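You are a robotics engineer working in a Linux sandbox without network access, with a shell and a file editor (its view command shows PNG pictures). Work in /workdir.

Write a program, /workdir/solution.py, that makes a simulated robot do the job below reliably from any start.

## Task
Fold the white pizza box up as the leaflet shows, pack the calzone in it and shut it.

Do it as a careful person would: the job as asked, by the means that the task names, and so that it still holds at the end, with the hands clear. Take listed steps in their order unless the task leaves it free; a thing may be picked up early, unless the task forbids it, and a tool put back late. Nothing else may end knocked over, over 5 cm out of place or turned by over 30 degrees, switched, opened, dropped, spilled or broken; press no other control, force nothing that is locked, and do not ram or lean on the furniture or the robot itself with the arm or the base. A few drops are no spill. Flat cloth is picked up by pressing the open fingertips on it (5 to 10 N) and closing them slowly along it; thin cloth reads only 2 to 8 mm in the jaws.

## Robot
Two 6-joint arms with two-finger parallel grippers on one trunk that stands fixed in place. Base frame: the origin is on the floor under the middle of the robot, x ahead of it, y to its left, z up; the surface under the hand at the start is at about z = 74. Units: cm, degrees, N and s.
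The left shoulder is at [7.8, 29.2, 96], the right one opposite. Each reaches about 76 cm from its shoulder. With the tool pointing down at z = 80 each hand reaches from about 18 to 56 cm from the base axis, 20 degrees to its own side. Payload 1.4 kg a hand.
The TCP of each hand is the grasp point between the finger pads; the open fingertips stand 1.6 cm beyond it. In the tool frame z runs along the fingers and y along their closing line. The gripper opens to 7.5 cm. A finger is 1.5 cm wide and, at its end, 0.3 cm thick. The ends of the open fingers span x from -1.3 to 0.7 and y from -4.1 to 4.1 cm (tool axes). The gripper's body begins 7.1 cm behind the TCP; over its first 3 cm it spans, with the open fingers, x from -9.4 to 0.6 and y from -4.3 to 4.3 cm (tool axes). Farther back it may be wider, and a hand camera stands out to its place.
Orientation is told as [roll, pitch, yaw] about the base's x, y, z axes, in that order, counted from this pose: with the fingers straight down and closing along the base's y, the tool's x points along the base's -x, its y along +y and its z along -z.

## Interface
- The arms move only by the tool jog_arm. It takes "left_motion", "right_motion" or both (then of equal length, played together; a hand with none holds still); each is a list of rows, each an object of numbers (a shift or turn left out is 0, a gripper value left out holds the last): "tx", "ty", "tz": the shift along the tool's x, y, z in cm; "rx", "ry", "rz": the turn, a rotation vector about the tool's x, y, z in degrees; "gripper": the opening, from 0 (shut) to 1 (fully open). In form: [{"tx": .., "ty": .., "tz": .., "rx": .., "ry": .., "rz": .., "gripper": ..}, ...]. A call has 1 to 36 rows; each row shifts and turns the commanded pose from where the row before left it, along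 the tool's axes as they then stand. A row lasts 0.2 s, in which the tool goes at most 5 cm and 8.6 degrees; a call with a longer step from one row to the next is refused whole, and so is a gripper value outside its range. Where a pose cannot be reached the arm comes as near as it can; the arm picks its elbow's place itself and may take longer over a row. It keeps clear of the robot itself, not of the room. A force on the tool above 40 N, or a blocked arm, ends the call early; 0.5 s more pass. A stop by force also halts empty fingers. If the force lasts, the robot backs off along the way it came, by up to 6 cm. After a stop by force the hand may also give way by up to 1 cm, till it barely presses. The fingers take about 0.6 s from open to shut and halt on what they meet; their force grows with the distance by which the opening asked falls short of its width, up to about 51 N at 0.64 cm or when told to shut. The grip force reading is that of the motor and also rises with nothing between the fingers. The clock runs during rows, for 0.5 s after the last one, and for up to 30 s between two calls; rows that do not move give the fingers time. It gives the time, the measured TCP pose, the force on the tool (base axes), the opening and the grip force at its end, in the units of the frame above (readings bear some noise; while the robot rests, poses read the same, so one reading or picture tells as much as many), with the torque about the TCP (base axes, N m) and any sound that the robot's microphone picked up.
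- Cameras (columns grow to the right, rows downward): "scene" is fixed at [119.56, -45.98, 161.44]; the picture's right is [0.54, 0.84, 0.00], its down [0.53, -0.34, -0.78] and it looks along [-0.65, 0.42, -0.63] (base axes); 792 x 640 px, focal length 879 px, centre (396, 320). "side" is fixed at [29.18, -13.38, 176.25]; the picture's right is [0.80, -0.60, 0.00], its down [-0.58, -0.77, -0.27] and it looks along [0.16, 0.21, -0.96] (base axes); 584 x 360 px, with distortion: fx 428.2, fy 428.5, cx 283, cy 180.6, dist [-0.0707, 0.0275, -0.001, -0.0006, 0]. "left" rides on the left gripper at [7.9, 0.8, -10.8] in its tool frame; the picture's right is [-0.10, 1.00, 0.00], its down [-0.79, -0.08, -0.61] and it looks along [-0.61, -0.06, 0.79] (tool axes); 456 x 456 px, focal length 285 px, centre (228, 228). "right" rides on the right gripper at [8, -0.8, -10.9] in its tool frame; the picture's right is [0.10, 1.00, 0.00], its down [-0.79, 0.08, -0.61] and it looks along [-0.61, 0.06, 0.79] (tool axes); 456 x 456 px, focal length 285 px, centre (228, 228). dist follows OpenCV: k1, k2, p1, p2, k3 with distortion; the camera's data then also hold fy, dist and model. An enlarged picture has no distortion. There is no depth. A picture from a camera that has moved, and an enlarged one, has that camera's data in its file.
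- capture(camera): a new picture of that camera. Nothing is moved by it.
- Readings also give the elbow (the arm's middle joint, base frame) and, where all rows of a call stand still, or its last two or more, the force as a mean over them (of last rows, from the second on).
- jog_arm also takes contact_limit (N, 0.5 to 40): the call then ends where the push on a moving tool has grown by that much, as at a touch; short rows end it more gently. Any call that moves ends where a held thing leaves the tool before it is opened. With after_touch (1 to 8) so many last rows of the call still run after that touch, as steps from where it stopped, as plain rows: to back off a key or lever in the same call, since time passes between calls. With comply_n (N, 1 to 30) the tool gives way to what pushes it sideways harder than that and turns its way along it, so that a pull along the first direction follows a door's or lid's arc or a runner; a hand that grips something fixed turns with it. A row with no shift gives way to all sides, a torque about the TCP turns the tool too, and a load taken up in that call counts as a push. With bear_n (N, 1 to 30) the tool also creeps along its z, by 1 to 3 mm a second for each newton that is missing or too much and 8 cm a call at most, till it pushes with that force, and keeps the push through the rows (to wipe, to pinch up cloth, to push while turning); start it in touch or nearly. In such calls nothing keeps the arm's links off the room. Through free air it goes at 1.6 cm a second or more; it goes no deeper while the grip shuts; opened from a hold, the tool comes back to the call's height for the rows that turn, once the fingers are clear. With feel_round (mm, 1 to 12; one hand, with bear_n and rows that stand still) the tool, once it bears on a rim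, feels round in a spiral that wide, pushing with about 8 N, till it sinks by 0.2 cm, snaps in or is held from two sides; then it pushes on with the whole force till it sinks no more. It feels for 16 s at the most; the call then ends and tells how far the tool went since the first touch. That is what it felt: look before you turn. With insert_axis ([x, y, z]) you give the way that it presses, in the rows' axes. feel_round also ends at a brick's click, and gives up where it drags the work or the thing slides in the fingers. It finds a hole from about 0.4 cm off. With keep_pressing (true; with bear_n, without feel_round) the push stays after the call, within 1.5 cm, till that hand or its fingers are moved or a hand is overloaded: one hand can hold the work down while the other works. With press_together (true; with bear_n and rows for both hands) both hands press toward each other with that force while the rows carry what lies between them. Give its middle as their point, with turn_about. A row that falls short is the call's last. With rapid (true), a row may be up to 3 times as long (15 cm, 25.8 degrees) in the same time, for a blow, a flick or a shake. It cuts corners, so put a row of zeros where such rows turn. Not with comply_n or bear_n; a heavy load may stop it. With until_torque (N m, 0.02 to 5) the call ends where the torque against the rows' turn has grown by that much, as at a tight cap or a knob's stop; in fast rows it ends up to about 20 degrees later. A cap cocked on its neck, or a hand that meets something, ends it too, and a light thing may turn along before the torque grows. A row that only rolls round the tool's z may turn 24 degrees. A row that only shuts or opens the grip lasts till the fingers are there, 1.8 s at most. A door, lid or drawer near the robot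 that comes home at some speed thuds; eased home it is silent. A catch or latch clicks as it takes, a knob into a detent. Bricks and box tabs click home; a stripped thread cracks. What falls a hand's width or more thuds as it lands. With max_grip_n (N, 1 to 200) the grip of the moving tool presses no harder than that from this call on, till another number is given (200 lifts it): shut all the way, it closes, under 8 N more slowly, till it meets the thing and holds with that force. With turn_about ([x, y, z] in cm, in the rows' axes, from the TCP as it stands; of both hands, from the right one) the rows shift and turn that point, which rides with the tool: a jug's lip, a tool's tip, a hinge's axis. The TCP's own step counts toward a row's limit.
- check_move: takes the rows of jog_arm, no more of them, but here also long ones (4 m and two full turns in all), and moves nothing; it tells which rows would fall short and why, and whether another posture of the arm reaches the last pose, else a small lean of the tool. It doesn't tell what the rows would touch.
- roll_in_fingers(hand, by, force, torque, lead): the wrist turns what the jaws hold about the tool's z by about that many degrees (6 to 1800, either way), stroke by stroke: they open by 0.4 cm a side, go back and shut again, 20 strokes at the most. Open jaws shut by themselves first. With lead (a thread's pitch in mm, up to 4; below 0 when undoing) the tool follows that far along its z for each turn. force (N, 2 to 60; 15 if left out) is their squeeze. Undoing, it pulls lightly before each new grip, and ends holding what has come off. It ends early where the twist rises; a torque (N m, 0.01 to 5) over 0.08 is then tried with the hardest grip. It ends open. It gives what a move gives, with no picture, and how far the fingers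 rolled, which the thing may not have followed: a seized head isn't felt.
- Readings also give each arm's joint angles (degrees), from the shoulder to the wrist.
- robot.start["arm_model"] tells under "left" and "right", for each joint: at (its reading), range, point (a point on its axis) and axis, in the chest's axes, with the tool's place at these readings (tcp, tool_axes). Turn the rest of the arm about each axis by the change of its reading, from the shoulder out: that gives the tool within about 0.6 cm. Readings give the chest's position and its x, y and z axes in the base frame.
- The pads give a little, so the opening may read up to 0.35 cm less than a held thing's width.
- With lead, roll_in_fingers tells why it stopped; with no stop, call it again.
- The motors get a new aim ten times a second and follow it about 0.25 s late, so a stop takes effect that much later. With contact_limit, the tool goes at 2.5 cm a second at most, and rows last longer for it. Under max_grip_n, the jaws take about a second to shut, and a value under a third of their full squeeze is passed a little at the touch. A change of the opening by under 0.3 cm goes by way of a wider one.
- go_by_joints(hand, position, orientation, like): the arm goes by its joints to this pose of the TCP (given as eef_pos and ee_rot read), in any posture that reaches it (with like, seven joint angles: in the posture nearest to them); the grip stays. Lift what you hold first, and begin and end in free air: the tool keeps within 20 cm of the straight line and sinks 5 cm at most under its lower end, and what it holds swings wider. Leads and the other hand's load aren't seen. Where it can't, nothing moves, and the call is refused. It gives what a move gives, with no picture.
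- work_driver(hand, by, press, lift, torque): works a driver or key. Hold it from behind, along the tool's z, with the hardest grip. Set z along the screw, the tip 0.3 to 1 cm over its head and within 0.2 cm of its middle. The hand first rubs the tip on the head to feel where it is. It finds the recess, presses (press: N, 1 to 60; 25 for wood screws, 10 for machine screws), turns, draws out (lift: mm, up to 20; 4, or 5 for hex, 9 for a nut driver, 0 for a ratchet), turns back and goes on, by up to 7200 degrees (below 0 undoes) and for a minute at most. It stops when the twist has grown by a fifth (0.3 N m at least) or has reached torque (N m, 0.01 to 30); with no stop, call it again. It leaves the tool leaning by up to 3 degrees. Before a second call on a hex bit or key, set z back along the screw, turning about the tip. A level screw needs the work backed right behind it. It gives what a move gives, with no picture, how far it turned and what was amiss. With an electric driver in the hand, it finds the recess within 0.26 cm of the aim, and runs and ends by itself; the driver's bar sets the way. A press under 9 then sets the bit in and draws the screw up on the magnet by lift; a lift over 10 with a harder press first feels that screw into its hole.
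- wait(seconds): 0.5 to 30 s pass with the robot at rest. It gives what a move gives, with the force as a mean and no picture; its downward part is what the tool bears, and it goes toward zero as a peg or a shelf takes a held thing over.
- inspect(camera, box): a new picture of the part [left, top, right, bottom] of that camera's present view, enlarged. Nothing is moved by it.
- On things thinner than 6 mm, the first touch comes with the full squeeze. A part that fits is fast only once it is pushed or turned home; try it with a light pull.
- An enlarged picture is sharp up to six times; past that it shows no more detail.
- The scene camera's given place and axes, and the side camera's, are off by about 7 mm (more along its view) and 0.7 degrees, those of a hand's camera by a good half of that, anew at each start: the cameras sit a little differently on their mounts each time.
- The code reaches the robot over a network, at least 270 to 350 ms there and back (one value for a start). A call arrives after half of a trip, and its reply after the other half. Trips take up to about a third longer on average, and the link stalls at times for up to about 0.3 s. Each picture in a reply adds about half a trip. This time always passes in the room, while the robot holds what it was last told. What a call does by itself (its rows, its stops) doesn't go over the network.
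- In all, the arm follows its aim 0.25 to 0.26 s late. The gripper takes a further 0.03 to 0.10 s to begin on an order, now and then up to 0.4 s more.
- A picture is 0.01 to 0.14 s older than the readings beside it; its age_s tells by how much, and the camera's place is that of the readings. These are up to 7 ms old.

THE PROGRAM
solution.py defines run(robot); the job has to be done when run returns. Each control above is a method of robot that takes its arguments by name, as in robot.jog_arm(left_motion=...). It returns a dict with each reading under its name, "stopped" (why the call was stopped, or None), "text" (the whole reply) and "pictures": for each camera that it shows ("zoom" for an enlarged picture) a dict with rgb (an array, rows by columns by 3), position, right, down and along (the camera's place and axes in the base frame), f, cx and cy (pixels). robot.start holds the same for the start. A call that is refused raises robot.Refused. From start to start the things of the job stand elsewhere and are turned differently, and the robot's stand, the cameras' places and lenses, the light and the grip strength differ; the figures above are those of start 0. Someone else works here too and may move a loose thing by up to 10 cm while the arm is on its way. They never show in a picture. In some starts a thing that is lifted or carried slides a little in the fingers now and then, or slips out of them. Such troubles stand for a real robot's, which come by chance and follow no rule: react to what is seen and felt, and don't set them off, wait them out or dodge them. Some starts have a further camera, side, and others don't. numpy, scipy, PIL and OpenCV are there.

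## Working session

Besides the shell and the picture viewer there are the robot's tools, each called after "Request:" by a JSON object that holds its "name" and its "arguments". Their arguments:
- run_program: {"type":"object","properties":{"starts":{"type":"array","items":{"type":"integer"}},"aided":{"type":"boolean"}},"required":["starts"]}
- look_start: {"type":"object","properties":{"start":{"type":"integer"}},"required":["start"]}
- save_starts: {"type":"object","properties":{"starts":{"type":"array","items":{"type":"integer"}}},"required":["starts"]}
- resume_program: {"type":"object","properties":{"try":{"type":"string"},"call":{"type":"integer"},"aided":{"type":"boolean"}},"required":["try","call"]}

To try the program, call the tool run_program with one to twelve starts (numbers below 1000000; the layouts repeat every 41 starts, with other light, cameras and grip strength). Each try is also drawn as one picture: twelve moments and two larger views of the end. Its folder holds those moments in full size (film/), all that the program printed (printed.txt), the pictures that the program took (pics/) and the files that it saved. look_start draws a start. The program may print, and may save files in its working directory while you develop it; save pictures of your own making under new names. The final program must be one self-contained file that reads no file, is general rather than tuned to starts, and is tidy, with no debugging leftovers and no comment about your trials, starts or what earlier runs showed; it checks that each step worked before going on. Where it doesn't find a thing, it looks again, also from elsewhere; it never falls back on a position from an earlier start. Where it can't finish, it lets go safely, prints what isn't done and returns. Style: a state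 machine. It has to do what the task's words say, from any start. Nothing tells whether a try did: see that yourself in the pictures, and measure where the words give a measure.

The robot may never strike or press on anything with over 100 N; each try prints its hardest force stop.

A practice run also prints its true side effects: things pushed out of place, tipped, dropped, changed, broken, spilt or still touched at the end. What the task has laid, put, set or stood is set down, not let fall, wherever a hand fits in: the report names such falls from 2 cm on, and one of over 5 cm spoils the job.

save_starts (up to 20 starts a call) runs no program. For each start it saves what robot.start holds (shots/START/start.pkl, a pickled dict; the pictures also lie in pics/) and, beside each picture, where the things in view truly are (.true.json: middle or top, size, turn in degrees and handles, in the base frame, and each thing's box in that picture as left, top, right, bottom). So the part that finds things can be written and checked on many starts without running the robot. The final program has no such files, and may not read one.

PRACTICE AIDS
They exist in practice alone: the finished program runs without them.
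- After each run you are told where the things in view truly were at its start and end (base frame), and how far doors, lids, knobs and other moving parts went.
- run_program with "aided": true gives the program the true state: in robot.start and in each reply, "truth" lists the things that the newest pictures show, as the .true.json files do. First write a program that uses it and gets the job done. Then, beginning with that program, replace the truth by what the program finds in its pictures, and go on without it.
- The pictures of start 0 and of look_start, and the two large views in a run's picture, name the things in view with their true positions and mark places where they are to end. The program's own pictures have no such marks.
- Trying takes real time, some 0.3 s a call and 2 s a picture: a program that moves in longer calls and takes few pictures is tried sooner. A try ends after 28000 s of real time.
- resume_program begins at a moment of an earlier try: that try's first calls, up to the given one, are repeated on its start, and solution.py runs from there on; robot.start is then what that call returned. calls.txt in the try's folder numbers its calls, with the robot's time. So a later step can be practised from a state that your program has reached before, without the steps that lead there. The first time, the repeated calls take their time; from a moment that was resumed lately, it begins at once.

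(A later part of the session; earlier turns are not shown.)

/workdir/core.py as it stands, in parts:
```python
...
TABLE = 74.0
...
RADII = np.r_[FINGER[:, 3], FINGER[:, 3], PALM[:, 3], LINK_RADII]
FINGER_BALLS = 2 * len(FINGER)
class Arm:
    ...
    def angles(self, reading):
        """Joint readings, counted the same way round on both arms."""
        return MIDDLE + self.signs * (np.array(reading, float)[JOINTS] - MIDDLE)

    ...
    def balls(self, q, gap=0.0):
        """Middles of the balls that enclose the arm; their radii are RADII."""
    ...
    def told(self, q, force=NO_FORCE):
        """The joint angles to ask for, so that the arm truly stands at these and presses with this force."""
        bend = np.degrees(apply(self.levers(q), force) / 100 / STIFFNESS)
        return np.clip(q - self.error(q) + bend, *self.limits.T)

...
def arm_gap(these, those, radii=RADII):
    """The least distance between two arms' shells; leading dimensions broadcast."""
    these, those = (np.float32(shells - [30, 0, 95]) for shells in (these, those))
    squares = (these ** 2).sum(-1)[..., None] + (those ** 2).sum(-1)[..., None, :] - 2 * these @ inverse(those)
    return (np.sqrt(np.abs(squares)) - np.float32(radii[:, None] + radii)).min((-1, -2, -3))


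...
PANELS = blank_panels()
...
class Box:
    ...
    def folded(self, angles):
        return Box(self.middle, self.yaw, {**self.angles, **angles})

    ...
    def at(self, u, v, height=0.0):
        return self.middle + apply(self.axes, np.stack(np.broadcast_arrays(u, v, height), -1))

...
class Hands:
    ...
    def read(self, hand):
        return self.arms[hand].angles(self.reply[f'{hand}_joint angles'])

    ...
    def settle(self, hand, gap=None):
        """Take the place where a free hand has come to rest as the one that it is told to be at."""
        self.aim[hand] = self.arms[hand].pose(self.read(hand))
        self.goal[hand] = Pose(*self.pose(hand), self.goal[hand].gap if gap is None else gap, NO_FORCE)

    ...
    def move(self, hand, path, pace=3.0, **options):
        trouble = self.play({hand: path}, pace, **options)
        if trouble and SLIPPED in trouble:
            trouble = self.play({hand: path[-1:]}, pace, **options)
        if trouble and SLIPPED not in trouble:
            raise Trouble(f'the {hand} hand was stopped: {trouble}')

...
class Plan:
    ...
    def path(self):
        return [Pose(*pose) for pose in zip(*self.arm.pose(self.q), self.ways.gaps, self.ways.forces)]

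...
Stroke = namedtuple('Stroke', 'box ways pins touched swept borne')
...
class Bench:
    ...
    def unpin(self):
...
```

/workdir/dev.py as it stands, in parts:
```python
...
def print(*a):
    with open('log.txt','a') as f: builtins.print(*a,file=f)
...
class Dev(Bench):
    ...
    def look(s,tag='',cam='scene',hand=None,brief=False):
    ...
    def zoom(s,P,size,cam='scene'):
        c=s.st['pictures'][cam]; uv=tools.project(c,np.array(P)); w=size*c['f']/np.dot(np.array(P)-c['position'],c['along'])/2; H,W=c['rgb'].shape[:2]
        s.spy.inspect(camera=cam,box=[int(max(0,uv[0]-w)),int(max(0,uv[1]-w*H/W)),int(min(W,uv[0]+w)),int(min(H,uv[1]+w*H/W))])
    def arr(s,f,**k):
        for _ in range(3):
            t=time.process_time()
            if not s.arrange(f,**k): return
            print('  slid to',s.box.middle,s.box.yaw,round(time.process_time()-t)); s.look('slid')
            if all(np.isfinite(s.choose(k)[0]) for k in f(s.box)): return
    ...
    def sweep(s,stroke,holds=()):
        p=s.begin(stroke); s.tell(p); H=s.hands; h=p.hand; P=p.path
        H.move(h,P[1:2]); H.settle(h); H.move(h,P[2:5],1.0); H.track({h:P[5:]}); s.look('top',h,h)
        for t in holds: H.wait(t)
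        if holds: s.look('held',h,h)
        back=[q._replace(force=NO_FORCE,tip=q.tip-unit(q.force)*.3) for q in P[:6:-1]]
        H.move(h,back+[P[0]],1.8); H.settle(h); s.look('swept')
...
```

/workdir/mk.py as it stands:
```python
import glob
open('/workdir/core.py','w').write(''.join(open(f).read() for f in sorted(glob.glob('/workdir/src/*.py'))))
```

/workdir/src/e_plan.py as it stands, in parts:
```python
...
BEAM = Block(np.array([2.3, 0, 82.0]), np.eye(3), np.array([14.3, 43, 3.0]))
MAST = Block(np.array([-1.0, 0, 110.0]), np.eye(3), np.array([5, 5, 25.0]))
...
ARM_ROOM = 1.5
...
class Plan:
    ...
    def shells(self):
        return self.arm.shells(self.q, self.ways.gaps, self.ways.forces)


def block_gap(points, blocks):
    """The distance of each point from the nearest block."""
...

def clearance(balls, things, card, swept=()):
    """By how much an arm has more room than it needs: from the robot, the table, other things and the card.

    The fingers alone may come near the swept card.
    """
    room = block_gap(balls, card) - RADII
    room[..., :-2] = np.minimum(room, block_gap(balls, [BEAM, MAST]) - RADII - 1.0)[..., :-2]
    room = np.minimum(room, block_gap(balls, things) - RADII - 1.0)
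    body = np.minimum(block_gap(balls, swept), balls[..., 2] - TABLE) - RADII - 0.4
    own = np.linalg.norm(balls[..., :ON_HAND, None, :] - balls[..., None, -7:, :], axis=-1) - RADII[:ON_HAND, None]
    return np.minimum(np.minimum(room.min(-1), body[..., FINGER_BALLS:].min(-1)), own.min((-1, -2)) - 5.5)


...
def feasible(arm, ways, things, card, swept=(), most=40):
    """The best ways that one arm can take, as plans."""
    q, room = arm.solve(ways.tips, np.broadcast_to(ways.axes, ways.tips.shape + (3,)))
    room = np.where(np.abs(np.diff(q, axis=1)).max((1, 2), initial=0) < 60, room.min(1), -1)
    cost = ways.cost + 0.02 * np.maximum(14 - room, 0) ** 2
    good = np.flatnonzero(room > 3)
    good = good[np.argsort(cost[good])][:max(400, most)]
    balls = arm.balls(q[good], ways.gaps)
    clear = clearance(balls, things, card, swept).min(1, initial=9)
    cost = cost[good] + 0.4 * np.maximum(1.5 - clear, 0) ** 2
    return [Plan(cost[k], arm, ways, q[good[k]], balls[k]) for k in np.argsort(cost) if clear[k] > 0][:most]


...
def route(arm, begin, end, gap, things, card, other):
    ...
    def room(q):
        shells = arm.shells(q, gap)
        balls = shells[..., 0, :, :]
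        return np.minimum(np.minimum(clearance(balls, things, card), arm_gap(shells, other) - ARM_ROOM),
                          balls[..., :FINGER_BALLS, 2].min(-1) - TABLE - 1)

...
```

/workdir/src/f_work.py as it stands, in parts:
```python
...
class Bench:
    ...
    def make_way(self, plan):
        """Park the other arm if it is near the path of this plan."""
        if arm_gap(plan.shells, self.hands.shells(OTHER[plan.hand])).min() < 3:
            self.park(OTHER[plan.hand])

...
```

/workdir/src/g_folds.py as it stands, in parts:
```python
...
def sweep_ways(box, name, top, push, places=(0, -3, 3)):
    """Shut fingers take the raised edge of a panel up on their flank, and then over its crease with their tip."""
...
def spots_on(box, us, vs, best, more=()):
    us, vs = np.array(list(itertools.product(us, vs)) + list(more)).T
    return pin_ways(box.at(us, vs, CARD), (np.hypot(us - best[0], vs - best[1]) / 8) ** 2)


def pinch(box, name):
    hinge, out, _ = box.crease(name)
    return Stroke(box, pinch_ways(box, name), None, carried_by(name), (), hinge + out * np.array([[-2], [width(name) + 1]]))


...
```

Request:
{"name": "resume_program", "arguments": {"try": "055_start22", "call": 442, "aided": true}}

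```text
start 22: the program ran to its end; ended at 962 s after 24 calls; force stops 0; side effects: takeout box is still touched; picture: runs/056_start22/film.png
truly, at the start (base frame, cm): white pizza box middle [38.5, 2.6, 74.1], turned 48.0 degrees; calzone middle [62.6, -18.0, 76.7], turned -144.0 degrees; white pizza box inside top [38.4, 2.7, 74.3], turned 48.0 degrees; white pizza box back wall middle [29.8, 10.5, 74.1], turned to -0.0 degrees (shut 90.0, open 0.0); white pizza box right back ear middle [37.4, 18.9, 74.1], turned to 0.0 degrees (shut 90.0, open 0.0); white pizza box lid middle [21.4, 18.1, 74.1], turned to 0.0 degrees (shut 90.0, open 0.0); white pizza box right lid wing middle [28.1, 26.0, 74.1], turned to 0.0 degrees (shut 90.0, open 0.0); white pizza box left back ear middle [22.2, 2.1, 74.1], turned to 0.0 degrees (shut 90.0, open 0.0); white pizza box right side middle [46.1, 11.0, 74.1], turned to 0.0 degrees (shut 90.0, open 0.0); white pizza box left lid wing middle [14.2, 10.7, 74.1], turned to 0.0 degrees (shut 90.0, open 0.0); white pizza box left side middle [30.9, -5.8, 74.1], turned to 0.0 degrees (shut 90.0, open 0.0); white pizza box left front ear middle [39.6, -13.7, 74.1], turned to -0.0 degrees (shut 90.0, open 0.0); white pizza box lid flap middle [13.4, 25.4, 74.1], turned to 0.0 degrees (shut 90.0, open 0.0); white pizza box front wall middle [47.3, -5.4, 74.1], turned to -0.0 degrees (shut 90.0, open 0.0); white pizza box right front ear middle [54.8, 3.1, 74.1], turned to -0.0 degrees (shut 90.0, open 0.0); white pizza box wall top middle [49.5, -7.4, 74.1], turned to -0.0 degrees (shut 90.0, open 0.0)
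truly, at the end (base frame, cm): white pizza box middle [38.0, 4.1, 74.1], turned 39.0 degrees; calzone middle [62.6, -18.0, 76.7], turned -144.0 degrees; white pizza box inside top [37.9, 4.2, 74.3], turned 39.0 degrees; white pizza box right back ear middle [37.0, 14.4, 76.8], turned to 95.4 degrees (shut 90.0, open 0.0); white pizza box left back ear middle [28.0, 7.2, 76.8], turned to 91.7 degrees (shut 90.0, open 0.0); white pizza box inner wall middle [44.2, -3.4, 79.8], turned to 64.9 degrees (shut 90.0, open 0.0); white pizza box back wall middle [30.5, 13.2, 74.2], turned to 0.2 degrees (shut 90.0, open 0.0); white pizza box right side middle [44.7, 9.6, 76.8], turned to 89.0 degrees (shut 90.0, open 0.0); white pizza box left side middle [31.2, -1.4, 76.8], turned to 89.0 degrees (shut 90.0, open 0.0); white pizza box wall top middle [45.8, -5.4, 78.7], turned to 46.6 degrees (shut 90.0, open 0.0); white pizza box front wall middle [44.8, -4.2, 76.3], turned to 52.6 degrees (shut 90.0, open 0.0); white pizza box left front ear middle [39.1, -6.4, 76.9], turned to 89.5 degrees (shut 90.0, open 0.0); white pizza box lid middle [23.3, 22.0, 74.2], turned to -0.2 degrees (shut 90.0, open 0.0); white pizza box right lid wing middle [31.0, 28.8, 74.2], turned to 0.1 degrees (shut 90.0, open 0.0); white pizza box left lid wing middle [15.1, 15.7, 74.2], turned to 0.1 degrees (shut 90.0, open 0.0); serving board middle [62.6, -17.9, 74.6], turned 126.0 degrees
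truly, parts that move: white pizza box back wall turns from 90 (shut) to 0 (open) degrees: -0 at the start, -0 to 0.2 on the way, 0.2 at the end; white pizza box right back ear turns from 90 (shut) to 0 (open) degrees: 0 at the start, 0 to 95.5 on the way, 95.4 at the end; white pizza box lid turns from 90 (shut) to 0 (open) degrees: 0 at the start, -0.2 to 0 on the way, -0.2 at the end; white pizza box right lid wing turns from 90 (shut) to 0 (open) degrees: 0 at the start, 0 to 0.1 on the way, 0.1 at the end; white pizza box left back ear turns from 90 (shut) to 0 (open) degrees: 0 at the start, 0 to 91.7 on the way, 91.7 at the end; white pizza box right side turns from 90 (shut) to 0 (open) degrees: 0 at the start, 0 to 89 on the way, 89 at the end; white pizza box left lid wing turns from 90 (shut) to 0 (open) degrees: 0 at the start, 0 to 0.1 on the way, 0.1 at the end; white pizza box left side turns from 90 (shut) to 0 (open) degrees: 0 at the start, 0 to 89 on the way, 89 at the end
```

```bash
cd /workdir; ./lg
```

```text
/workdir/runs/056_start22
#443 t929   box(37.9,4.0,39.0,0) fw=90 wt=70 iw=110 ls=89 lfe=90 lbe=92 rs=89 rbe=95
#445 t932 grip 25 24.9 r tip(0.2 -8.7 2.1) goal(0.2 -8.6 2.1) F(-5 -3 1) g0.89 box(37.9,4.0,39.0,0) fw=90 wt=70 iw=110 ls=89 lfe=90 lbe=92 rs=89 rbe=95
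#447 t935   down r tip(0.0 -8.7 2.0) goal(0.2 -8.6 2.1) F(-1 -4 12) g0.89 box(37.9,4.0,39.0,0) fw=90 wt=70 iw=110 ls=89 lfe=90 lbe=92 rs=89 rbe=95
#449 t938 grip 15 17.9 r tip(0.2 -8.6 2.1) goal(0.2 -8.6 2.1) F(-4 -3 3) g0.89 box(37.9,4.0,39.0,0) fw=90 wt=70 iw=110 ls=89 lfe=90 lbe=92 rs=89 rbe=95
#451 t941   down r tip(0.1 -8.7 2.0) goal(0.2 -8.6 2.1) F(-3 -3 12) g0.89 box(37.9,4.0,39.0,0) fw=90 wt=70 iw=110 ls=89 lfe=90 lbe=92 rs=89 rbe=95
#453 t944 grip 10 11.7 r tip(0.2 -8.7 2.1) goal(0.2 -8.6 2.1) F(-2 -3 2) g0.92 box(37.9,4.0,39.0,0) fw=90 wt=70 iw=110 ls=89 lfe=90 lbe=92 rs=89 rbe=95
#455 t946   down r tip(0.1 -8.7 2.0) goal(0.2 -8.6 2.1) F(-2 -2 12) g0.92 box(37.9,4.0,39.0,0) fw=90 wt=70 iw=110 ls=89 lfe=90 lbe=92 rs=89 rbe=95
#457 t949 grip 7 6.5 r tip(0.2 -8.6 2.1) goal(0.2 -8.6 2.1) F(-1 -3 3) g0.92 box(37.9,4.0,39.0,0) fw=90 wt=72 iw=108 ls=89 lfe=90 lbe=92 rs=89 rbe=95
#459 t952   down r tip(0.0 -8.7 1.9) goal(0.2 -8.6 2.1) F(-2 -3 11) g0.92 box(37.9,4.0,39.0,0) fw=90 wt=74 iw=106 ls=89 lfe=90 lbe=92 rs=89 rbe=95
#461 t955 grip 5 7.2 r tip(0.1 -8.6 2.0) goal(0.2 -8.5 2.1) F(-2 -2 2) g0.92 box(38.0,4.0,39.0,0) fw=90 wt=74 iw=106 ls=89 lfe=90 lbe=92 rs=89 rbe=95
#463 t957   down r tip(-0.1 -8.5 1.8) goal(0.1 -8.5 2.1) F(-2 -3 11) g0.92 box(38.0,4.0,39.4,0) fw=90 wt=74 iw=106 ls=89 lfe=90 lbe=92 rs=89 rbe=95
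#465 t961 done  box(38.0,4.1,39.5,0) fw=53 wt=47 iw=65 ls=89 lfe=90 lbe=92 rs=89 rbe=95
```

```bash
cd /workdir; cat > solution.py <<'E'
import sys; sys.path.insert(0,'/workdir')
from dev import *
def run(robot):
    b=Dev(robot,base=455); H=b.hands; h='right'; B=b.box
    try:
        g=H.goal[h]._replace(gap=0); H.goal[h]=g; g=g._replace(tip=g.tip+Z*.0)
        H.move(h,[g._replace(force=Z*10)]*3); H.settle(h); g=H.goal[h]
        for out,down in ((6,4),(10,8),(10,12),(14,16),(14,22)):
            H.move(h,[g._replace(force=-Z*down-B.v*out)]*5,max_grip_n=7); b.look(f'out {out} down {down} {H.reply["right_grasp_force"]}',h,h)
        H.move(h,[g._replace(force=-Z*8)]*5,max_grip_n=7); b.look('eased',h,h)
        H.move(h,[g._replace(gap=3)]*4+[g._replace(gap=3,tip=g.tip+Z*9)]); H.settle(h); b.look('done'); b.zoom(b.box.at(0,-8,3),24)
    except Trouble as e: print('TROUBLE',e)
E
```

```text
(no output)
```

Request:
{"name": "resume_program", "arguments": {"try": "056_start22", "call": 455, "aided": true}}

```text
start 22: the program ran to its end; ended at 969 s after 17 calls; force stops 0; side effects: takeout box is still touched; picture: runs/057_start22/film.png
truly, at the start (base frame, cm): white pizza box middle [38.5, 2.6, 74.1], turned 48.0 degrees; calzone middle [62.6, -18.0, 76.7], turned -144.0 degrees; white pizza box inside top [38.4, 2.7, 74.3], turned 48.0 degrees; white pizza box back wall middle [29.8, 10.5, 74.1], turned to -0.0 degrees (shut 90.0, open 0.0); white pizza box right back ear middle [37.4, 18.9, 74.1], turned to 0.0 degrees (shut 90.0, open 0.0); white pizza box lid middle [21.4, 18.1, 74.1], turned to 0.0 degrees (shut 90.0, open 0.0); white pizza box right lid wing middle [28.1, 26.0, 74.1], turned to 0.0 degrees (shut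 90.0, open 0.0); white pizza box left back ear middle [22.2, 2.1, 74.1], turned to 0.0 degrees (shut 90.0, open 0.0); white pizza box right side middle [46.1, 11.0, 74.1], turned to 0.0 degrees (shut 90.0, open 0.0); white pizza box left lid wing middle [14.2, 10.7, 74.1], turned to 0.0 degrees (shut 90.0, open 0.0); white pizza box left side middle [30.9, -5.8, 74.1], turned to 0.0 degrees (shut 90.0, open 0.0); white pizza box left front ear middle [39.6, -13.7, 74.1], turned to -0.0 degrees (shut 90.0, open 0.0); white pizza box lid flap middle [13.4, 25.4, 74.1], turned to 0.0 degrees (shut 90.0, open 0.0); white pizza box front wall middle [47.3, -5.4, 74.1], turned to -0.0 degrees (shut 90.0, open 0.0); white pizza box right front ear middle [54.8, 3.1, 74.1], turned to -0.0 degrees (shut 90.0, open 0.0); white pizza box wall top middle [49.5, -7.4, 74.1], turned to -0.0 degrees (shut 90.0, open 0.0)
truly, at the end (base frame, cm): white pizza box middle [38.0, 4.0, 74.1], turned 39.0 degrees; calzone middle [62.6, -18.0, 76.7], turned -144.0 degrees; white pizza box inside top [37.9, 4.1, 74.3], turned 39.0 degrees; white pizza box wall top middle [43.6, -2.9, 79.5], turned to 79.0 degrees (shut 90.0, open 0.0); white pizza box right back ear middle [37.1, 14.3, 76.8], turned to 95.4 degrees (shut 90.0, open 0.0); white pizza box left back ear middle [28.0, 7.1, 76.8], turned to 91.7 degrees (shut 90.0, open 0.0); white pizza box back wall middle [30.5, 13.1, 74.2], turned to 0.2 degrees (shut 90.0, open 0.0); white pizza box right side middle [44.8, 9.5, 76.8], turned to 89.0 degrees (shut 90.0, open 0.0); white pizza box left side middle [31.3, -1.5, 76.8], turned to 89.0 degrees (shut 90.0, open 0.0); white pizza box inner wall middle [43.4, -2.6, 77.0], turned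 to 100.1 degrees (shut 90.0, open 0.0); white pizza box front wall middle [43.9, -3.1, 76.8], turned to 89.6 degrees (shut 90.0, open 0.0); white pizza box right front ear middle [48.1, 0.8, 76.9], turned to 89.6 degrees (shut 90.0, open 0.0); white pizza box left front ear middle [39.2, -6.5, 76.9], turned to 89.6 degrees (shut 90.0, open 0.0); white pizza box lid middle [23.4, 21.9, 74.2], turned to -0.2 degrees (shut 90.0, open 0.0); white pizza box right lid wing middle [31.1, 28.7, 74.2], turned to 0.1 degrees (shut 90.0, open 0.0); white pizza box left lid wing middle [15.2, 15.6, 74.2], turned to 0.1 degrees (shut 90.0, open 0.0)
truly, parts that move: white pizza box back wall turns from 90 (shut) to 0 (open) degrees: -0 at the start, -0 to 0.2 on the way, 0.2 at the end; white pizza box right back ear turns from 90 (shut) to 0 (open) degrees: 0 at the start, 0 to 95.4 on the way, 95.4 at the end; white pizza box lid turns from 90 (shut) to 0 (open) degrees: 0 at the start, -0.2 to 0 on the way, -0.2 at the end; white pizza box right lid wing turns from 90 (shut) to 0 (open) degrees: 0 at the start, 0 to 0.1 on the way, 0.1 at the end; white pizza box left back ear turns from 90 (shut) to 0 (open) degrees: 0 at the start, 0 to 91.7 on the way, 91.7 at the end; white pizza box right side turns from 90 (shut) to 0 (open) degrees: 0 at the start, 0 to 89 on the way, 89 at the end; white pizza box left lid wing turns from 90 (shut) to 0 (open) degrees: 0 at the start, 0 to 0.1 on the way, 0.1 at the end; white pizza box left side turns from 90 (shut) to 0 (open) degrees: 0 at the start, 0 to 89 on the way, 89 at the end
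```

```bash
cd /workdir; ./lg
```

```text
/workdir/runs/057_start22
#456 t947   box(37.9,4.0,39.0,0) fw=90 wt=70 iw=110 ls=89 lfe=90 lbe=92 rs=89 rfe=90 rbe=95
#459 t951 out 6 down 4 6.5 r tip(0.2 -9.1 2.0) goal(0.1 -8.5 2.0) F(-4 3 6) g0.92 box(38.0,4.0,39.0,0) fw=90 wt=71 iw=109 ls=89 lfe=90 lbe=92 rs=89 rfe=90 rbe=95
#461 t954 out 10 down 8 7.1 r tip(0.1 -9.2 2.0) goal(0.1 -8.5 2.0) F(-3 6 8) g0.95 box(38.0,4.0,39.2,0) fw=90 wt=74 iw=107 ls=89 lfe=90 lbe=92 rs=89 rfe=90 rbe=95
#463 t956 out 10 down 12 8.1 r tip(0.1 -9.2 1.7) goal(0.1 -8.5 2.0) F(-2 5 14) g0.95 box(38.0,4.0,39.2,0) fw=90 wt=78 iw=103 ls=89 lfe=90 lbe=92 rs=89 rfe=90 rbe=95
  !! 464 ['heard: click, click']
#465 t959 out 14 down 16 7.6 r tip(0.1 -9.4 0.8) goal(0.1 -8.5 2.0) F(-1 8 13) g0.95 box(38.0,4.0,39.2,0) fw=90 wt=80 iw=100 ls=89 lfe=90 lbe=92 rs=89 rfe=90 rbe=95
#467 t962 out 14 down 22 7.6 r tip(-0.0 -9.5 0.0) goal(0.1 -8.4 2.0) F(1 8 18) g0.95 box(38.0,3.9,39.4,0) fw=90 wt=81 iw=99 ls=89 lfe=90 lbe=92 rs=89 rfe=90 rbe=95
#469 t965 eased r tip(0.1 -8.6 0.2) goal(0.1 -8.4 2.0) F(1 -4 4) g0.92 box(38.0,3.9,39.4,0) fw=90 wt=81 iw=99 ls=89 lfe=90 lbe=92 rs=89 rfe=90 rbe=95
#471 t968 done  box(38.0,4.0,39.2,0) fw=90 wt=79 iw=100 ls=89 lfe=90 lbe=92 rs=89 rfe=90 rbe=95
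```

```bash
cd /workdir; cat >> src/g_folds.py <<'E'


def lid_sweep(box, name, top):
    out = PANELS[name].out
    middle = PANELS[name].hinge - out * 9.5
    spots = [(middle + out * a + np.cross(out, Z) * b)[:2] for a in (-3, 0, 1.5) for b in (-4, 0, 4)]
    pins = spots_on(box, [], [], middle[:2], spots)
    return Stroke(box, sweep_ways(box, name, top, 5), pins, [name], (), box.at(*np.array([middle, PANELS[name].hinge]).T))
E
python3 mk.py
cat > solution.py <<'E'
import sys; sys.path.insert(0,'/workdir')
from dev import *
def run(robot):
    b=Dev(robot,base=471); H=b.hands
    try:
        l=H.goal['left']._replace(gap=0)
        H.move('left',[l._replace(tip=l.tip+Z*9)]); H.settle('left'); b.look()
        for name,top in (('right lid wing',155),('lid flap',168),('left lid wing',155)):
            b.arr(lambda box:[pinch(box,name),lid_sweep(box.folded({name:28}),name,top)])
            for k in range(4):
                b.pinch(name)
                if b.box.angles[name]>20: break
            b.sweep(lid_sweep(b.box,name,top),(15,))
        b.unpin(); b.look('WINGS'); b.zoom(b.box.at(0,12,3),70)
    except Trouble as e: print('TROUBLE',e)
E
```

```text
(no output)
```

Request:
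{"name": "resume_program", "arguments": {"try": "057_start22", "call": 471, "aided": true}}

```text
start 22: the program ran to its end; ended at 1020 s after 19 calls; force stops 0; side effects: none; picture: runs/058_start22/film.png
truly, at the start (base frame, cm): white pizza box middle [38.5, 2.6, 74.1], turned 48.0 degrees; calzone middle [62.6, -18.0, 76.7], turned -144.0 degrees; white pizza box inside top [38.4, 2.7, 74.3], turned 48.0 degrees; white pizza box back wall middle [29.8, 10.5, 74.1], turned to -0.0 degrees (shut 90.0, open 0.0); white pizza box right back ear middle [37.4, 18.9, 74.1], turned to 0.0 degrees (shut 90.0, open 0.0); white pizza box lid middle [21.4, 18.1, 74.1], turned to 0.0 degrees (shut 90.0, open 0.0); white pizza box right lid wing middle [28.1, 26.0, 74.1], turned to 0.0 degrees (shut 90.0, open 0.0); white pizza box left back ear middle [22.2, 2.1, 74.1], turned to 0.0 degrees (shut 90.0, open 0.0); white pizza box right side middle [46.1, 11.0, 74.1], turned to 0.0 degrees (shut 90.0, open 0.0); white pizza box left lid wing middle [14.2, 10.7, 74.1], turned to 0.0 degrees (shut 90.0, open 0.0); white pizza box left side middle [30.9, -5.8, 74.1], turned to 0.0 degrees (shut 90.0, open 0.0); white pizza box left front ear middle [39.6, -13.7, 74.1], turned to -0.0 degrees (shut 90.0, open 0.0); white pizza box lid flap middle [13.4, 25.4, 74.1], turned to 0.0 degrees (shut 90.0, open 0.0); white pizza box front wall middle [47.3, -5.4, 74.1], turned to -0.0 degrees (shut 90.0, open 0.0); white pizza box right front ear middle [54.8, 3.1, 74.1], turned to -0.0 degrees (shut 90.0, open 0.0); white pizza box wall top middle [49.5, -7.4, 74.1], turned to -0.0 degrees (shut 90.0, open 0.0)
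truly, at the end (base frame, cm): white pizza box middle [36.7, 4.8, 74.2], turned 40.0 degrees; calzone middle [62.6, -18.0, 76.7], turned -144.0 degrees; white pizza box inside top [36.5, 4.9, 74.3], turned 40.0 degrees; white pizza box lid middle [21.7, 22.4, 74.1], turned to 0.0 degrees (shut 90.0, open 0.0); white pizza box back wall middle [29.0, 13.8, 74.2], turned to -0.0 degrees (shut 90.0, open 0.0); white pizza box left lid wing middle [13.6, 16.1, 74.2], turned to 0.5 degrees (shut 90.0, open 0.0); white pizza box left back ear middle [26.6, 7.7, 76.9], turned to 91.4 degrees (shut 90.0, open 0.0); white pizza box right lid wing middle [29.0, 29.1, 75.3], turned to 32.7 degrees (shut 90.0, open 0.0); white pizza box right back ear middle [35.5, 15.1, 76.9], turned to 95.3 degrees (shut 90.0, open 0.0); white pizza box lid flap middle [14.7, 30.7, 74.2], turned to 0.3 degrees (shut 90.0, open 0.0); white pizza box left side middle [30.0, -0.8, 76.8], turned to 89.0 degrees (shut 90.0, open 0.0); white pizza box right side middle [43.3, 10.4, 76.8], turned to 89.0 degrees (shut 90.0, open 0.0); white pizza box wall top middle [42.4, -1.9, 79.5], turned to 78.9 degrees (shut 90.0, open 0.0); white pizza box inner wall middle [42.1, -1.6, 77.0], turned to 100.1 degrees (shut 90.0, open 0.0); white pizza box left front ear middle [38.0, -5.7, 76.9], turned to 89.6 degrees (shut 90.0, open 0.0); white pizza box front wall middle [42.6, -2.2, 76.8], turned to 89.6 degrees (shut 90.0, open 0.0)
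truly, parts that move: white pizza box back wall turns from 90 (shut) to 0 (open) degrees: -0 at the start, -0.3 to 0.2 on the way, -0 at the end; white pizza box right back ear turns from 90 (shut) to 0 (open) degrees: 0 at the start, 0 to 95.4 on the way, 95.3 at the end; white pizza box lid turns from 90 (shut) to 0 (open) degrees: 0 at the start, -0.2 to 0.2 on the way, 0 at the end; white pizza box right lid wing turns from 90 (shut) to 0 (open) degrees: 0 at the start, 0 to 65.9 on the way, 32.7 at the end; white pizza box left back ear turns from 90 (shut) to 0 (open) degrees: 0 at the start, 0 to 91.7 on the way, 91.4 at the end; white pizza box right side turns from 90 (shut) to 0 (open) degrees: 0 at the start, 0 to 89 on the way, 89 at the end; white pizza box left lid wing turns from 90 (shut) to 0 (open) degrees: 0 at the start, 0 to 0.6 on the way, 0.5 at the end; white pizza box left side turns from 90 (shut) to 0 (open) degrees: 0 at the start, 0 to 89 on the way, 89 at the end
```

```bash
cd /workdir; ./lg
```

```text
/workdir/runs/058_start22
#472 t968   box(38.0,4.0,39.2,0) fw=90 wt=79 iw=100 ls=89 lfe=90 lbe=92 rs=89 rbe=95
#474 t971   box(36.8,5.0,39.2,0) fw=90 wt=79 iw=100 ls=89 lfe=90 lbe=92 rs=89 rbe=95
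#479 t989 rolled l tip(8.1 21.0 1.7) goal(8.4 21.5 3.1) F(4 -0 9) g3.48 box(36.9,5.1,39.0,0) fw=90 wt=79 iw=100 ls=89 lfe=90 lbe=92 rs=89 rlw=16 rbe=95
#481 t994 pinched right lid wing  box(36.8,5.0,39.2,0) fw=90 wt=79 iw=100 ls=89 lfe=90 lbe=92 rs=89 rlw=16 rbe=95
#486 t1008 rolled l tip(8.9 21.2 1.9) goal(9.0 21.4 3.1) F(5 2 12) g3.92 box(36.7,4.9,39.9,0) fw=90 wt=79 iw=100 ls=89 lfe=90 lbe=91 rs=89 rlw=66 rbe=95
#488 t1013 pinched right lid wing  box(36.7,4.8,40.4,0) fw=90 wt=79 iw=100 ls=89 lfe=90 lbe=91 rs=89 rlw=33 rbe=95
  !! 490 ['right hand out of reach, approached as far as the arm can: row 12 (row 12: the arm would meet the other arm; short by 0.4 cm and 1.0 degrees)']
TROUBLE the right hand was stopped: out of reach
```

```bash
cd /workdir; sed -i 's/OTHER\[plan.hand\])).min() < 3:/OTHER[plan.hand])).min() < 7:/' src/f_work.py; python3 mk.py
cat > solution.py <<'E'
import sys; sys.path.insert(0,'/workdir')
from dev import *
def run(robot):
    b=Dev(robot,base=488); H=b.hands
    try:
        for name,top in (('right lid wing',155),('lid flap',168),('left lid wing',155)):
            for k in range(4):
                if b.box.angles[name]>20: break
                if k==0: b.arr(lambda box:[pinch(box,name),lid_sweep(box.folded({name:28}),name,top)])
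                b.pinch(name)
            b.arr(lambda box:[lid_sweep(box,name,top)])
            b.sweep(lid_sweep(b.box,name,top),(15,))
        b.unpin(); b.look('WINGS'); b.zoom(b.box.at(0,12,3),70)
    except Trouble as e: print('TROUBLE',e)
E
```

```text
(no output)
```

Request:
{"name": "resume_program", "arguments": {"try": "058_start22", "call": 488, "aided": true}}

```text
start 22: the program ran to its end; ended at 1024 s after 5 calls; force stops 0; side effects: takeout box lid is still touched; picture: runs/059_start22/film.png
truly, at the start (base frame, cm): white pizza box middle [38.5, 2.6, 74.1], turned 48.0 degrees; calzone middle [62.6, -18.0, 76.7], turned -144.0 degrees; white pizza box inside top [38.4, 2.7, 74.3], turned 48.0 degrees; white pizza box back wall middle [29.8, 10.5, 74.1], turned to -0.0 degrees (shut 90.0, open 0.0); white pizza box right back ear middle [37.4, 18.9, 74.1], turned to 0.0 degrees (shut 90.0, open 0.0); white pizza box lid middle [21.4, 18.1, 74.1], turned to 0.0 degrees (shut 90.0, open 0.0); white pizza box right lid wing middle [28.1, 26.0, 74.1], turned to 0.0 degrees (shut 90.0, open 0.0); white pizza box left back ear middle [22.2, 2.1, 74.1], turned to 0.0 degrees (shut 90.0, open 0.0); white pizza box right side middle [46.1, 11.0, 74.1], turned to 0.0 degrees (shut 90.0, open 0.0); white pizza box left lid wing middle [14.2, 10.7, 74.1], turned to 0.0 degrees (shut 90.0, open 0.0); white pizza box left side middle [30.9, -5.8, 74.1], turned to 0.0 degrees (shut 90.0, open 0.0); white pizza box left front ear middle [39.6, -13.7, 74.1], turned to -0.0 degrees (shut 90.0, open 0.0); white pizza box lid flap middle [13.4, 25.4, 74.1], turned to 0.0 degrees (shut 90.0, open 0.0); white pizza box front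 wall middle [47.3, -5.4, 74.1], turned to -0.0 degrees (shut 90.0, open 0.0); white pizza box right front ear middle [54.8, 3.1, 74.1], turned to -0.0 degrees (shut 90.0, open 0.0); white pizza box wall top middle [49.5, -7.4, 74.1], turned to -0.0 degrees (shut 90.0, open 0.0)
truly, at the end (base frame, cm): white pizza box middle [36.7, 4.8, 74.2], turned 40.0 degrees; calzone middle [62.6, -18.0, 76.7], turned -144.0 degrees; white pizza box inside top [36.5, 4.9, 74.3], turned 40.0 degrees; white pizza box lid middle [21.7, 22.4, 74.1], turned to 0.0 degrees (shut 90.0, open 0.0); white pizza box back wall middle [29.0, 13.8, 74.2], turned to -0.0 degrees (shut 90.0, open 0.0); white pizza box left lid wing middle [13.6, 16.1, 74.2], turned to 0.5 degrees (shut 90.0, open 0.0); white pizza box right lid wing middle [29.0, 29.1, 75.3], turned to 32.7 degrees (shut 90.0, open 0.0); white pizza box left back ear middle [26.6, 7.7, 76.9], turned to 91.4 degrees (shut 90.0, open 0.0); white pizza box lid flap middle [14.7, 30.7, 74.2], turned to 0.3 degrees (shut 90.0, open 0.0); white pizza box right back ear middle [35.5, 15.1, 76.9], turned to 95.3 degrees (shut 90.0, open 0.0); white pizza box left side middle [30.0, -0.8, 76.8], turned to 89.0 degrees (shut 90.0, open 0.0); white pizza box right side middle [43.3, 10.4, 76.8], turned to 89.0 degrees (shut 90.0, open 0.0); white pizza box inner wall middle [42.1, -1.6, 77.0], turned to 100.1 degrees (shut 90.0, open 0.0); white pizza box wall top middle [42.4, -1.9, 79.5], turned to 78.9 degrees (shut 90.0, open 0.0); white pizza box front wall middle [42.6, -2.2, 76.8], turned to 89.6 degrees (shut 90.0, open 0.0); pizza box leaflet middle [52.0, 40.0, 87.3], turned -45.0 degrees
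truly, parts that move: white pizza box back wall turns from 90 (shut) to 0 (open) degrees: -0 at the start, -0.3 to 0.2 on the way, -0 at the end; white pizza box right back ear turns from 90 (shut) to 0 (open) degrees: 0 at the start, 0 to 95.4 on the way, 95.3 at the end; white pizza box lid turns from 90 (shut) to 0 (open) degrees: 0 at the start, -0.2 to 0.2 on the way, 0 at the end; white pizza box right lid wing turns from 90 (shut) to 0 (open) degrees: 0 at the start, 0 to 65.9 on the way, 32.7 at the end; white pizza box left back ear turns from 90 (shut) to 0 (open) degrees: 0 at the start, 0 to 91.7 on the way, 91.4 at the end; white pizza box right side turns from 90 (shut) to 0 (open) degrees: 0 at the start, 0 to 89 on the way, 89 at the end; white pizza box left lid wing turns from 90 (shut) to 0 (open) degrees: 0 at the start, 0 to 0.6 on the way, 0.5 at the end; white pizza box left side turns from 90 (shut) to 0 (open) degrees: 0 at the start, 0 to 89 on the way, 89 at the end
```

```bash
cd /workdir; ./lg | sed 's/fw=90 wt=79 iw=100 ls=89 lfe=90 lbe=9. rs=89//'
```

```text
/workdir/runs/059_start22
#489 t1014   box(36.7,4.8,40.4,0) fw=90 wt=79 iw=100 ls=89 lbe=91 rs=89 rlw=33 rbe=95
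  !! 493 ["right hand out of reach, approached as far as the arm can: row 4 (row 4: the arm would meet the robot's body; short by 0.9 cm and 1.0 degrees)"]
TROUBLE the right hand was stopped: out of reach
```

```bash
cd /workdir; ls runs/059_start22 runs/059_start22/film; tail -5 runs/059_start22/calls.txt; cat why.py | head -40
```

```text
runs/059_start22:
calls.txt
film
film.png
log.txt
pics
printed.txt
solution.py

runs/059_start22/film:
00_968s.png
01_968s.png
02_1014s.png
03_1014s.png
04_1014s.png
05_1014s.png
06_1014s.png
07_1014s.png
08_1014s.png
09_1014s.png
10_1024s.png
11_1024s.png
489 1014.0 s capture
490 1017.2 s jog_arm
491 1020.5 s jog_arm
492 1021.7 s jog_arm
493 1023.4 s jog_arm
from dev import *
from builtins import print
def why(b,k):
    card=k.box.blocks(k.touched); out=[]
    for h in HANDS:
        arm=b.arms[h]; w=k.ways; axes=np.broadcast_to(w.axes,w.tips.shape+(3,))
        q,room=arm.solve(w.tips,axes); r=room.min(1); j=np.abs(np.diff(q,axis=1)).max((1,2))<60; best=np.argmax(r)
        m=np.argmin(room[best]); lim=np.minimum(q[best,m]-arm.limits[:,0],arm.limits[:,1]-q[best,m])
        P=feasible(arm,w,b.things,card,k.swept)
        s=f'{h[0]}: ik {((r>3)&j).sum()}/{len(r)} best {r.max():.0f}@{m} j{lim.argmin()+1}:{lim.min():.0f} clear {len(P)}'
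        g=(r>3)&j
        if g.any() and not P:
            B=arm.balls(q[g],w.gaps); f=lambda t,c,sw:clearance(B,t,c,sw).min(1).max()
            s+=f' [none {f([],[],()):.1f} things {f(b.things,[],()):.1f} card {f([],card,()):.1f} swept {f([],[],k.swept):.1f}]'
        if k.pins is not None: s+=f' pins {len(feasible(arm,k.pins,b.things,k.box.blocks(),most=120))}'
        out.append(s)
    print('  ',' | '.join(out),'=> %.1f'%b.choose(k)[0])
def bench(n=22):
    st=start(n)
    class R: start=st
    b=Bench(Hands(R,st)); b.things=things22(); b.edge=(level(45),14); return b
```

View /workdir/runs/059_start22/film.png

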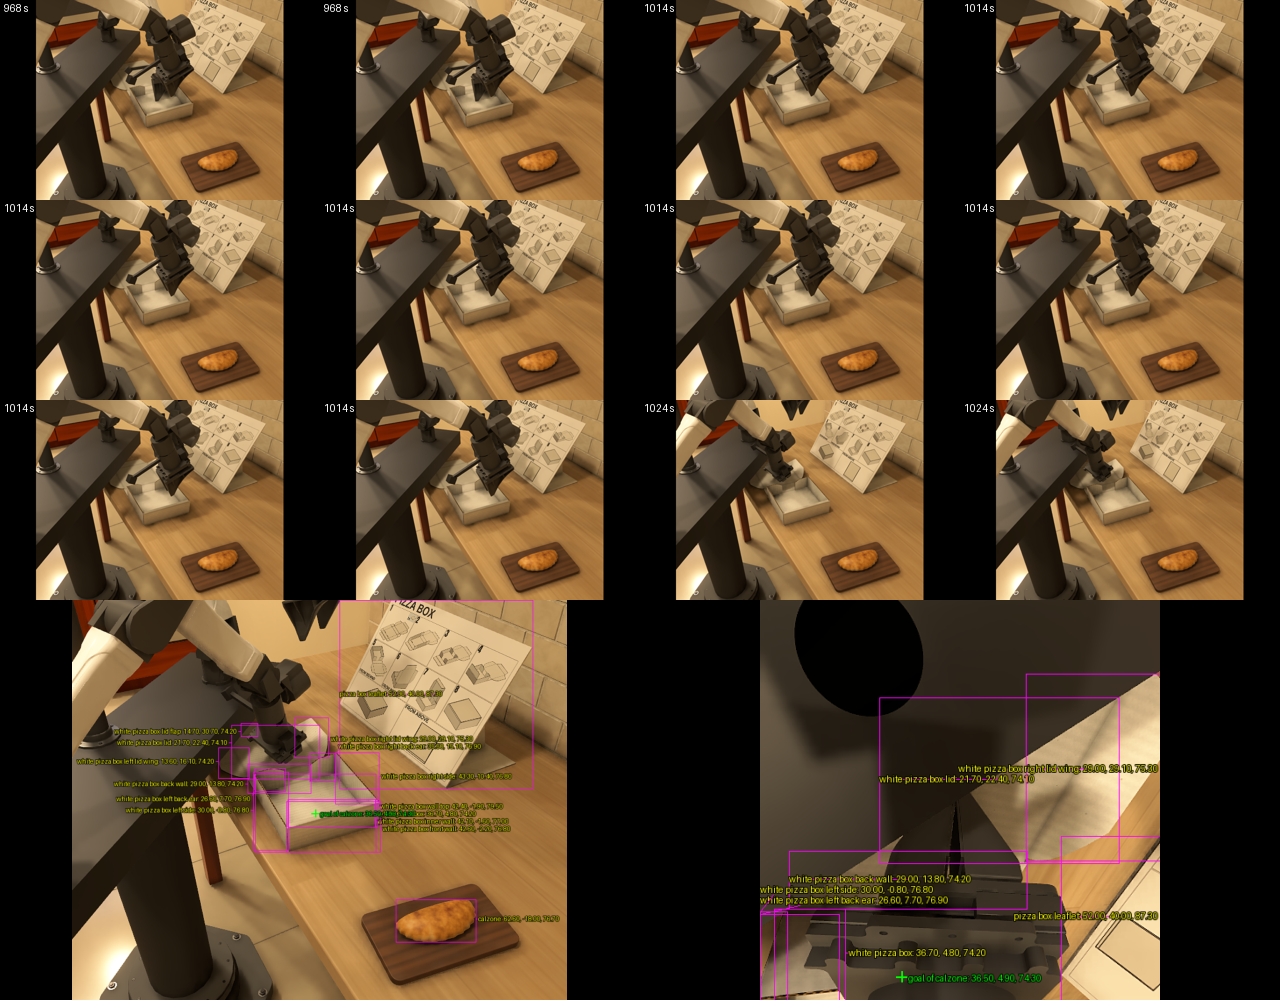

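```bash
cd /workdir; python3 - <<'E'
s=open('src/e_plan.py').read()
s=s.replace("""    room = block_gap(balls, card) - RADII
    room[..., :-2] = np.minimum(room, block_gap(balls, [BEAM, MAST]) - RADII - 1.0)[..., :-2]
    room = np.minimum(room, block_gap(balls, things) - RADII - 1.0)
""","""    room = np.minimum(block_gap(balls, card), block_gap(balls, things) - 1.0) - RADII
    room = np.minimum(room, trunk_gap(balls)[..., None])
""")
s=s.replace('''def clearance(''','''def trunk_gap(balls):
    return (block_gap(balls, [BEAM, MAST]) - RADII - 1.0)[..., :-2].min(-1)


def clearance(''')
s=s.replace("""    cost = cost[good] + 0.4 *""","""    told = arm.balls(arm.told(q[good][clear > 0], ways.forces), ways.gaps)
    clear[clear > 0] = np.minimum(clear[clear > 0], trunk_gap(told).min(1, initial=9) - 0.5)
    cost = cost[good] + 0.4 *""")
s=s.replace("""        return np.minimum(np.minimum(clearance(balls, things, card), arm_gap(shells, other) - ARM_ROOM),
                          balls[..., :FINGER_BALLS, 2].min(-1) - TABLE - 1)""","""        return np.min([clearance(balls, things, card), trunk_gap(shells[..., 1, :, :]),
                       arm_gap(shells, other) - ARM_ROOM, balls[..., :FINGER_BALLS, 2].min(-1) - TABLE - 1], 0)""")
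open('src/e_plan.py','w').write(s)
E
python3 mk.py; sed -i "s/rs=89\/\/'/rs=89\/\/'/" lg; cat > lg <<'E'
#!/bin/bash
d=$(ls -d /workdir/runs/* | tail -${1:-1} | head -1); echo $d; sed -E 's/fw=90 wt=(79|80) iw=(99|100) ls=89 (lfe=90 )?lbe=9. rs=89( rfe=90)?//; s/ rbe=95//' $d/log.txt | cut -c1-220; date
E
```

```text
(no output)
```

Request:
{"name": "resume_program", "arguments": {"try": "058_start22", "call": 488, "aided": true}}

```text
start 22: the program ran to its end; ended at 1023 s after 3 calls; force stops 0; side effects: none; picture: runs/060_start22/film.png
truly, at the start (base frame, cm): white pizza box middle [38.5, 2.6, 74.1], turned 48.0 degrees; calzone middle [62.6, -18.0, 76.7], turned -144.0 degrees; white pizza box inside top [38.4, 2.7, 74.3], turned 48.0 degrees; white pizza box back wall middle [29.8, 10.5, 74.1], turned to -0.0 degrees (shut 90.0, open 0.0); white pizza box right back ear middle [37.4, 18.9, 74.1], turned to 0.0 degrees (shut 90.0, open 0.0); white pizza box lid middle [21.4, 18.1, 74.1], turned to 0.0 degrees (shut 90.0, open 0.0); white pizza box right lid wing middle [28.1, 26.0, 74.1], turned to 0.0 degrees (shut 90.0, open 0.0); white pizza box left back ear middle [22.2, 2.1, 74.1], turned to 0.0 degrees (shut 90.0, open 0.0); white pizza box right side middle [46.1, 11.0, 74.1], turned to 0.0 degrees (shut 90.0, open 0.0); white pizza box left lid wing middle [14.2, 10.7, 74.1], turned to 0.0 degrees (shut 90.0, open 0.0); white pizza box left side middle [30.9, -5.8, 74.1], turned to 0.0 degrees (shut 90.0, open 0.0); white pizza box left front ear middle [39.6, -13.7, 74.1], turned to -0.0 degrees (shut 90.0, open 0.0); white pizza box lid flap middle [13.4, 25.4, 74.1], turned to 0.0 degrees (shut 90.0,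 open 0.0); white pizza box front wall middle [47.3, -5.4, 74.1], turned to -0.0 degrees (shut 90.0, open 0.0); white pizza box right front ear middle [54.8, 3.1, 74.1], turned to -0.0 degrees (shut 90.0, open 0.0); white pizza box wall top middle [49.5, -7.4, 74.1], turned to -0.0 degrees (shut 90.0, open 0.0)
truly, at the end (base frame, cm): white pizza box middle [36.7, 4.8, 74.2], turned 40.0 degrees; calzone middle [62.6, -18.0, 76.7], turned -144.0 degrees; white pizza box inside top [36.5, 4.9, 74.3], turned 40.0 degrees; white pizza box back wall middle [29.0, 13.8, 74.2], turned to -0.0 degrees (shut 90.0, open 0.0); white pizza box right back ear middle [35.5, 15.1, 76.9], turned to 95.3 degrees (shut 90.0, open 0.0); white pizza box left back ear middle [26.6, 7.7, 76.9], turned to 91.4 degrees (shut 90.0, open 0.0); white pizza box lid middle [21.7, 22.4, 74.1], turned to 0.0 degrees (shut 90.0, open 0.0); white pizza box right lid wing middle [29.0, 29.1, 75.3], turned to 32.7 degrees (shut 90.0, open 0.0); white pizza box left lid wing middle [13.6, 16.1, 74.2], turned to 0.5 degrees (shut 90.0, open 0.0); white pizza box right side middle [43.3, 10.4, 76.8], turned to 89.0 degrees (shut 90.0, open 0.0); white pizza box left side middle [30.0, -0.8, 76.8], turned to 89.0 degrees (shut 90.0, open 0.0); white pizza box lid flap middle [14.7, 30.7, 74.2], turned to 0.3 degrees (shut 90.0, open 0.0); white pizza box wall top middle [42.4, -1.9, 79.5], turned to 78.9 degrees (shut 90.0, open 0.0); white pizza box inner wall middle [42.1, -1.6, 77.0], turned to 100.1 degrees (shut 90.0, open 0.0); white pizza box front wall middle [42.6, -2.2, 76.8], turned to 89.6 degrees (shut 90.0, open 0.0); pizza box leaflet middle [52.0, 40.0, 87.3], turned -45.0 degrees
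truly, parts that move: white pizza box back wall turns from 90 (shut) to 0 (open) degrees: -0 at the start, -0 to -0 on the way, -0 at the end; white pizza box right back ear turns from 90 (shut) to 0 (open) degrees: 0 at the start, 0 to 95.3 on the way, 95.3 at the end; white pizza box lid turns from 90 (shut) to 0 (open) degrees: 0 at the start, 0 to 0 on the way, 0 at the end; white pizza box right lid wing turns from 90 (shut) to 0 (open) degrees: 0 at the start, 0 to 32.7 on the way, 32.7 at the end; white pizza box left back ear turns from 90 (shut) to 0 (open) degrees: 0 at the start, 0 to 91.4 on the way, 91.4 at the end; white pizza box right side turns from 90 (shut) to 0 (open) degrees: 0 at the start, 0 to 89 on the way, 89 at the end; white pizza box left lid wing turns from 90 (shut) to 0 (open) degrees: 0 at the start, 0 to 0.5 on the way, 0.5 at the end; white pizza box left side turns from 90 (shut) to 0 (open) degrees: 0 at the start, 0 to 89 on the way, 89 at the end
```

```bash
cd /workdir; ./lg
```

```text
/workdir/runs/060_start22
#489 t1014   box(36.7,4.8,40.4,0)  rlw=33
  !! 491 ['right hand out of reach, approached as far as the arm can: row 23 (row 23: the arm would meet the other arm; short by 1.7 cm and 5.0 degrees)', 'the right forearm leant on something, up to 4 N']
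TROUBLE the right hand was stopped: out of reach
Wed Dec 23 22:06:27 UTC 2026
```

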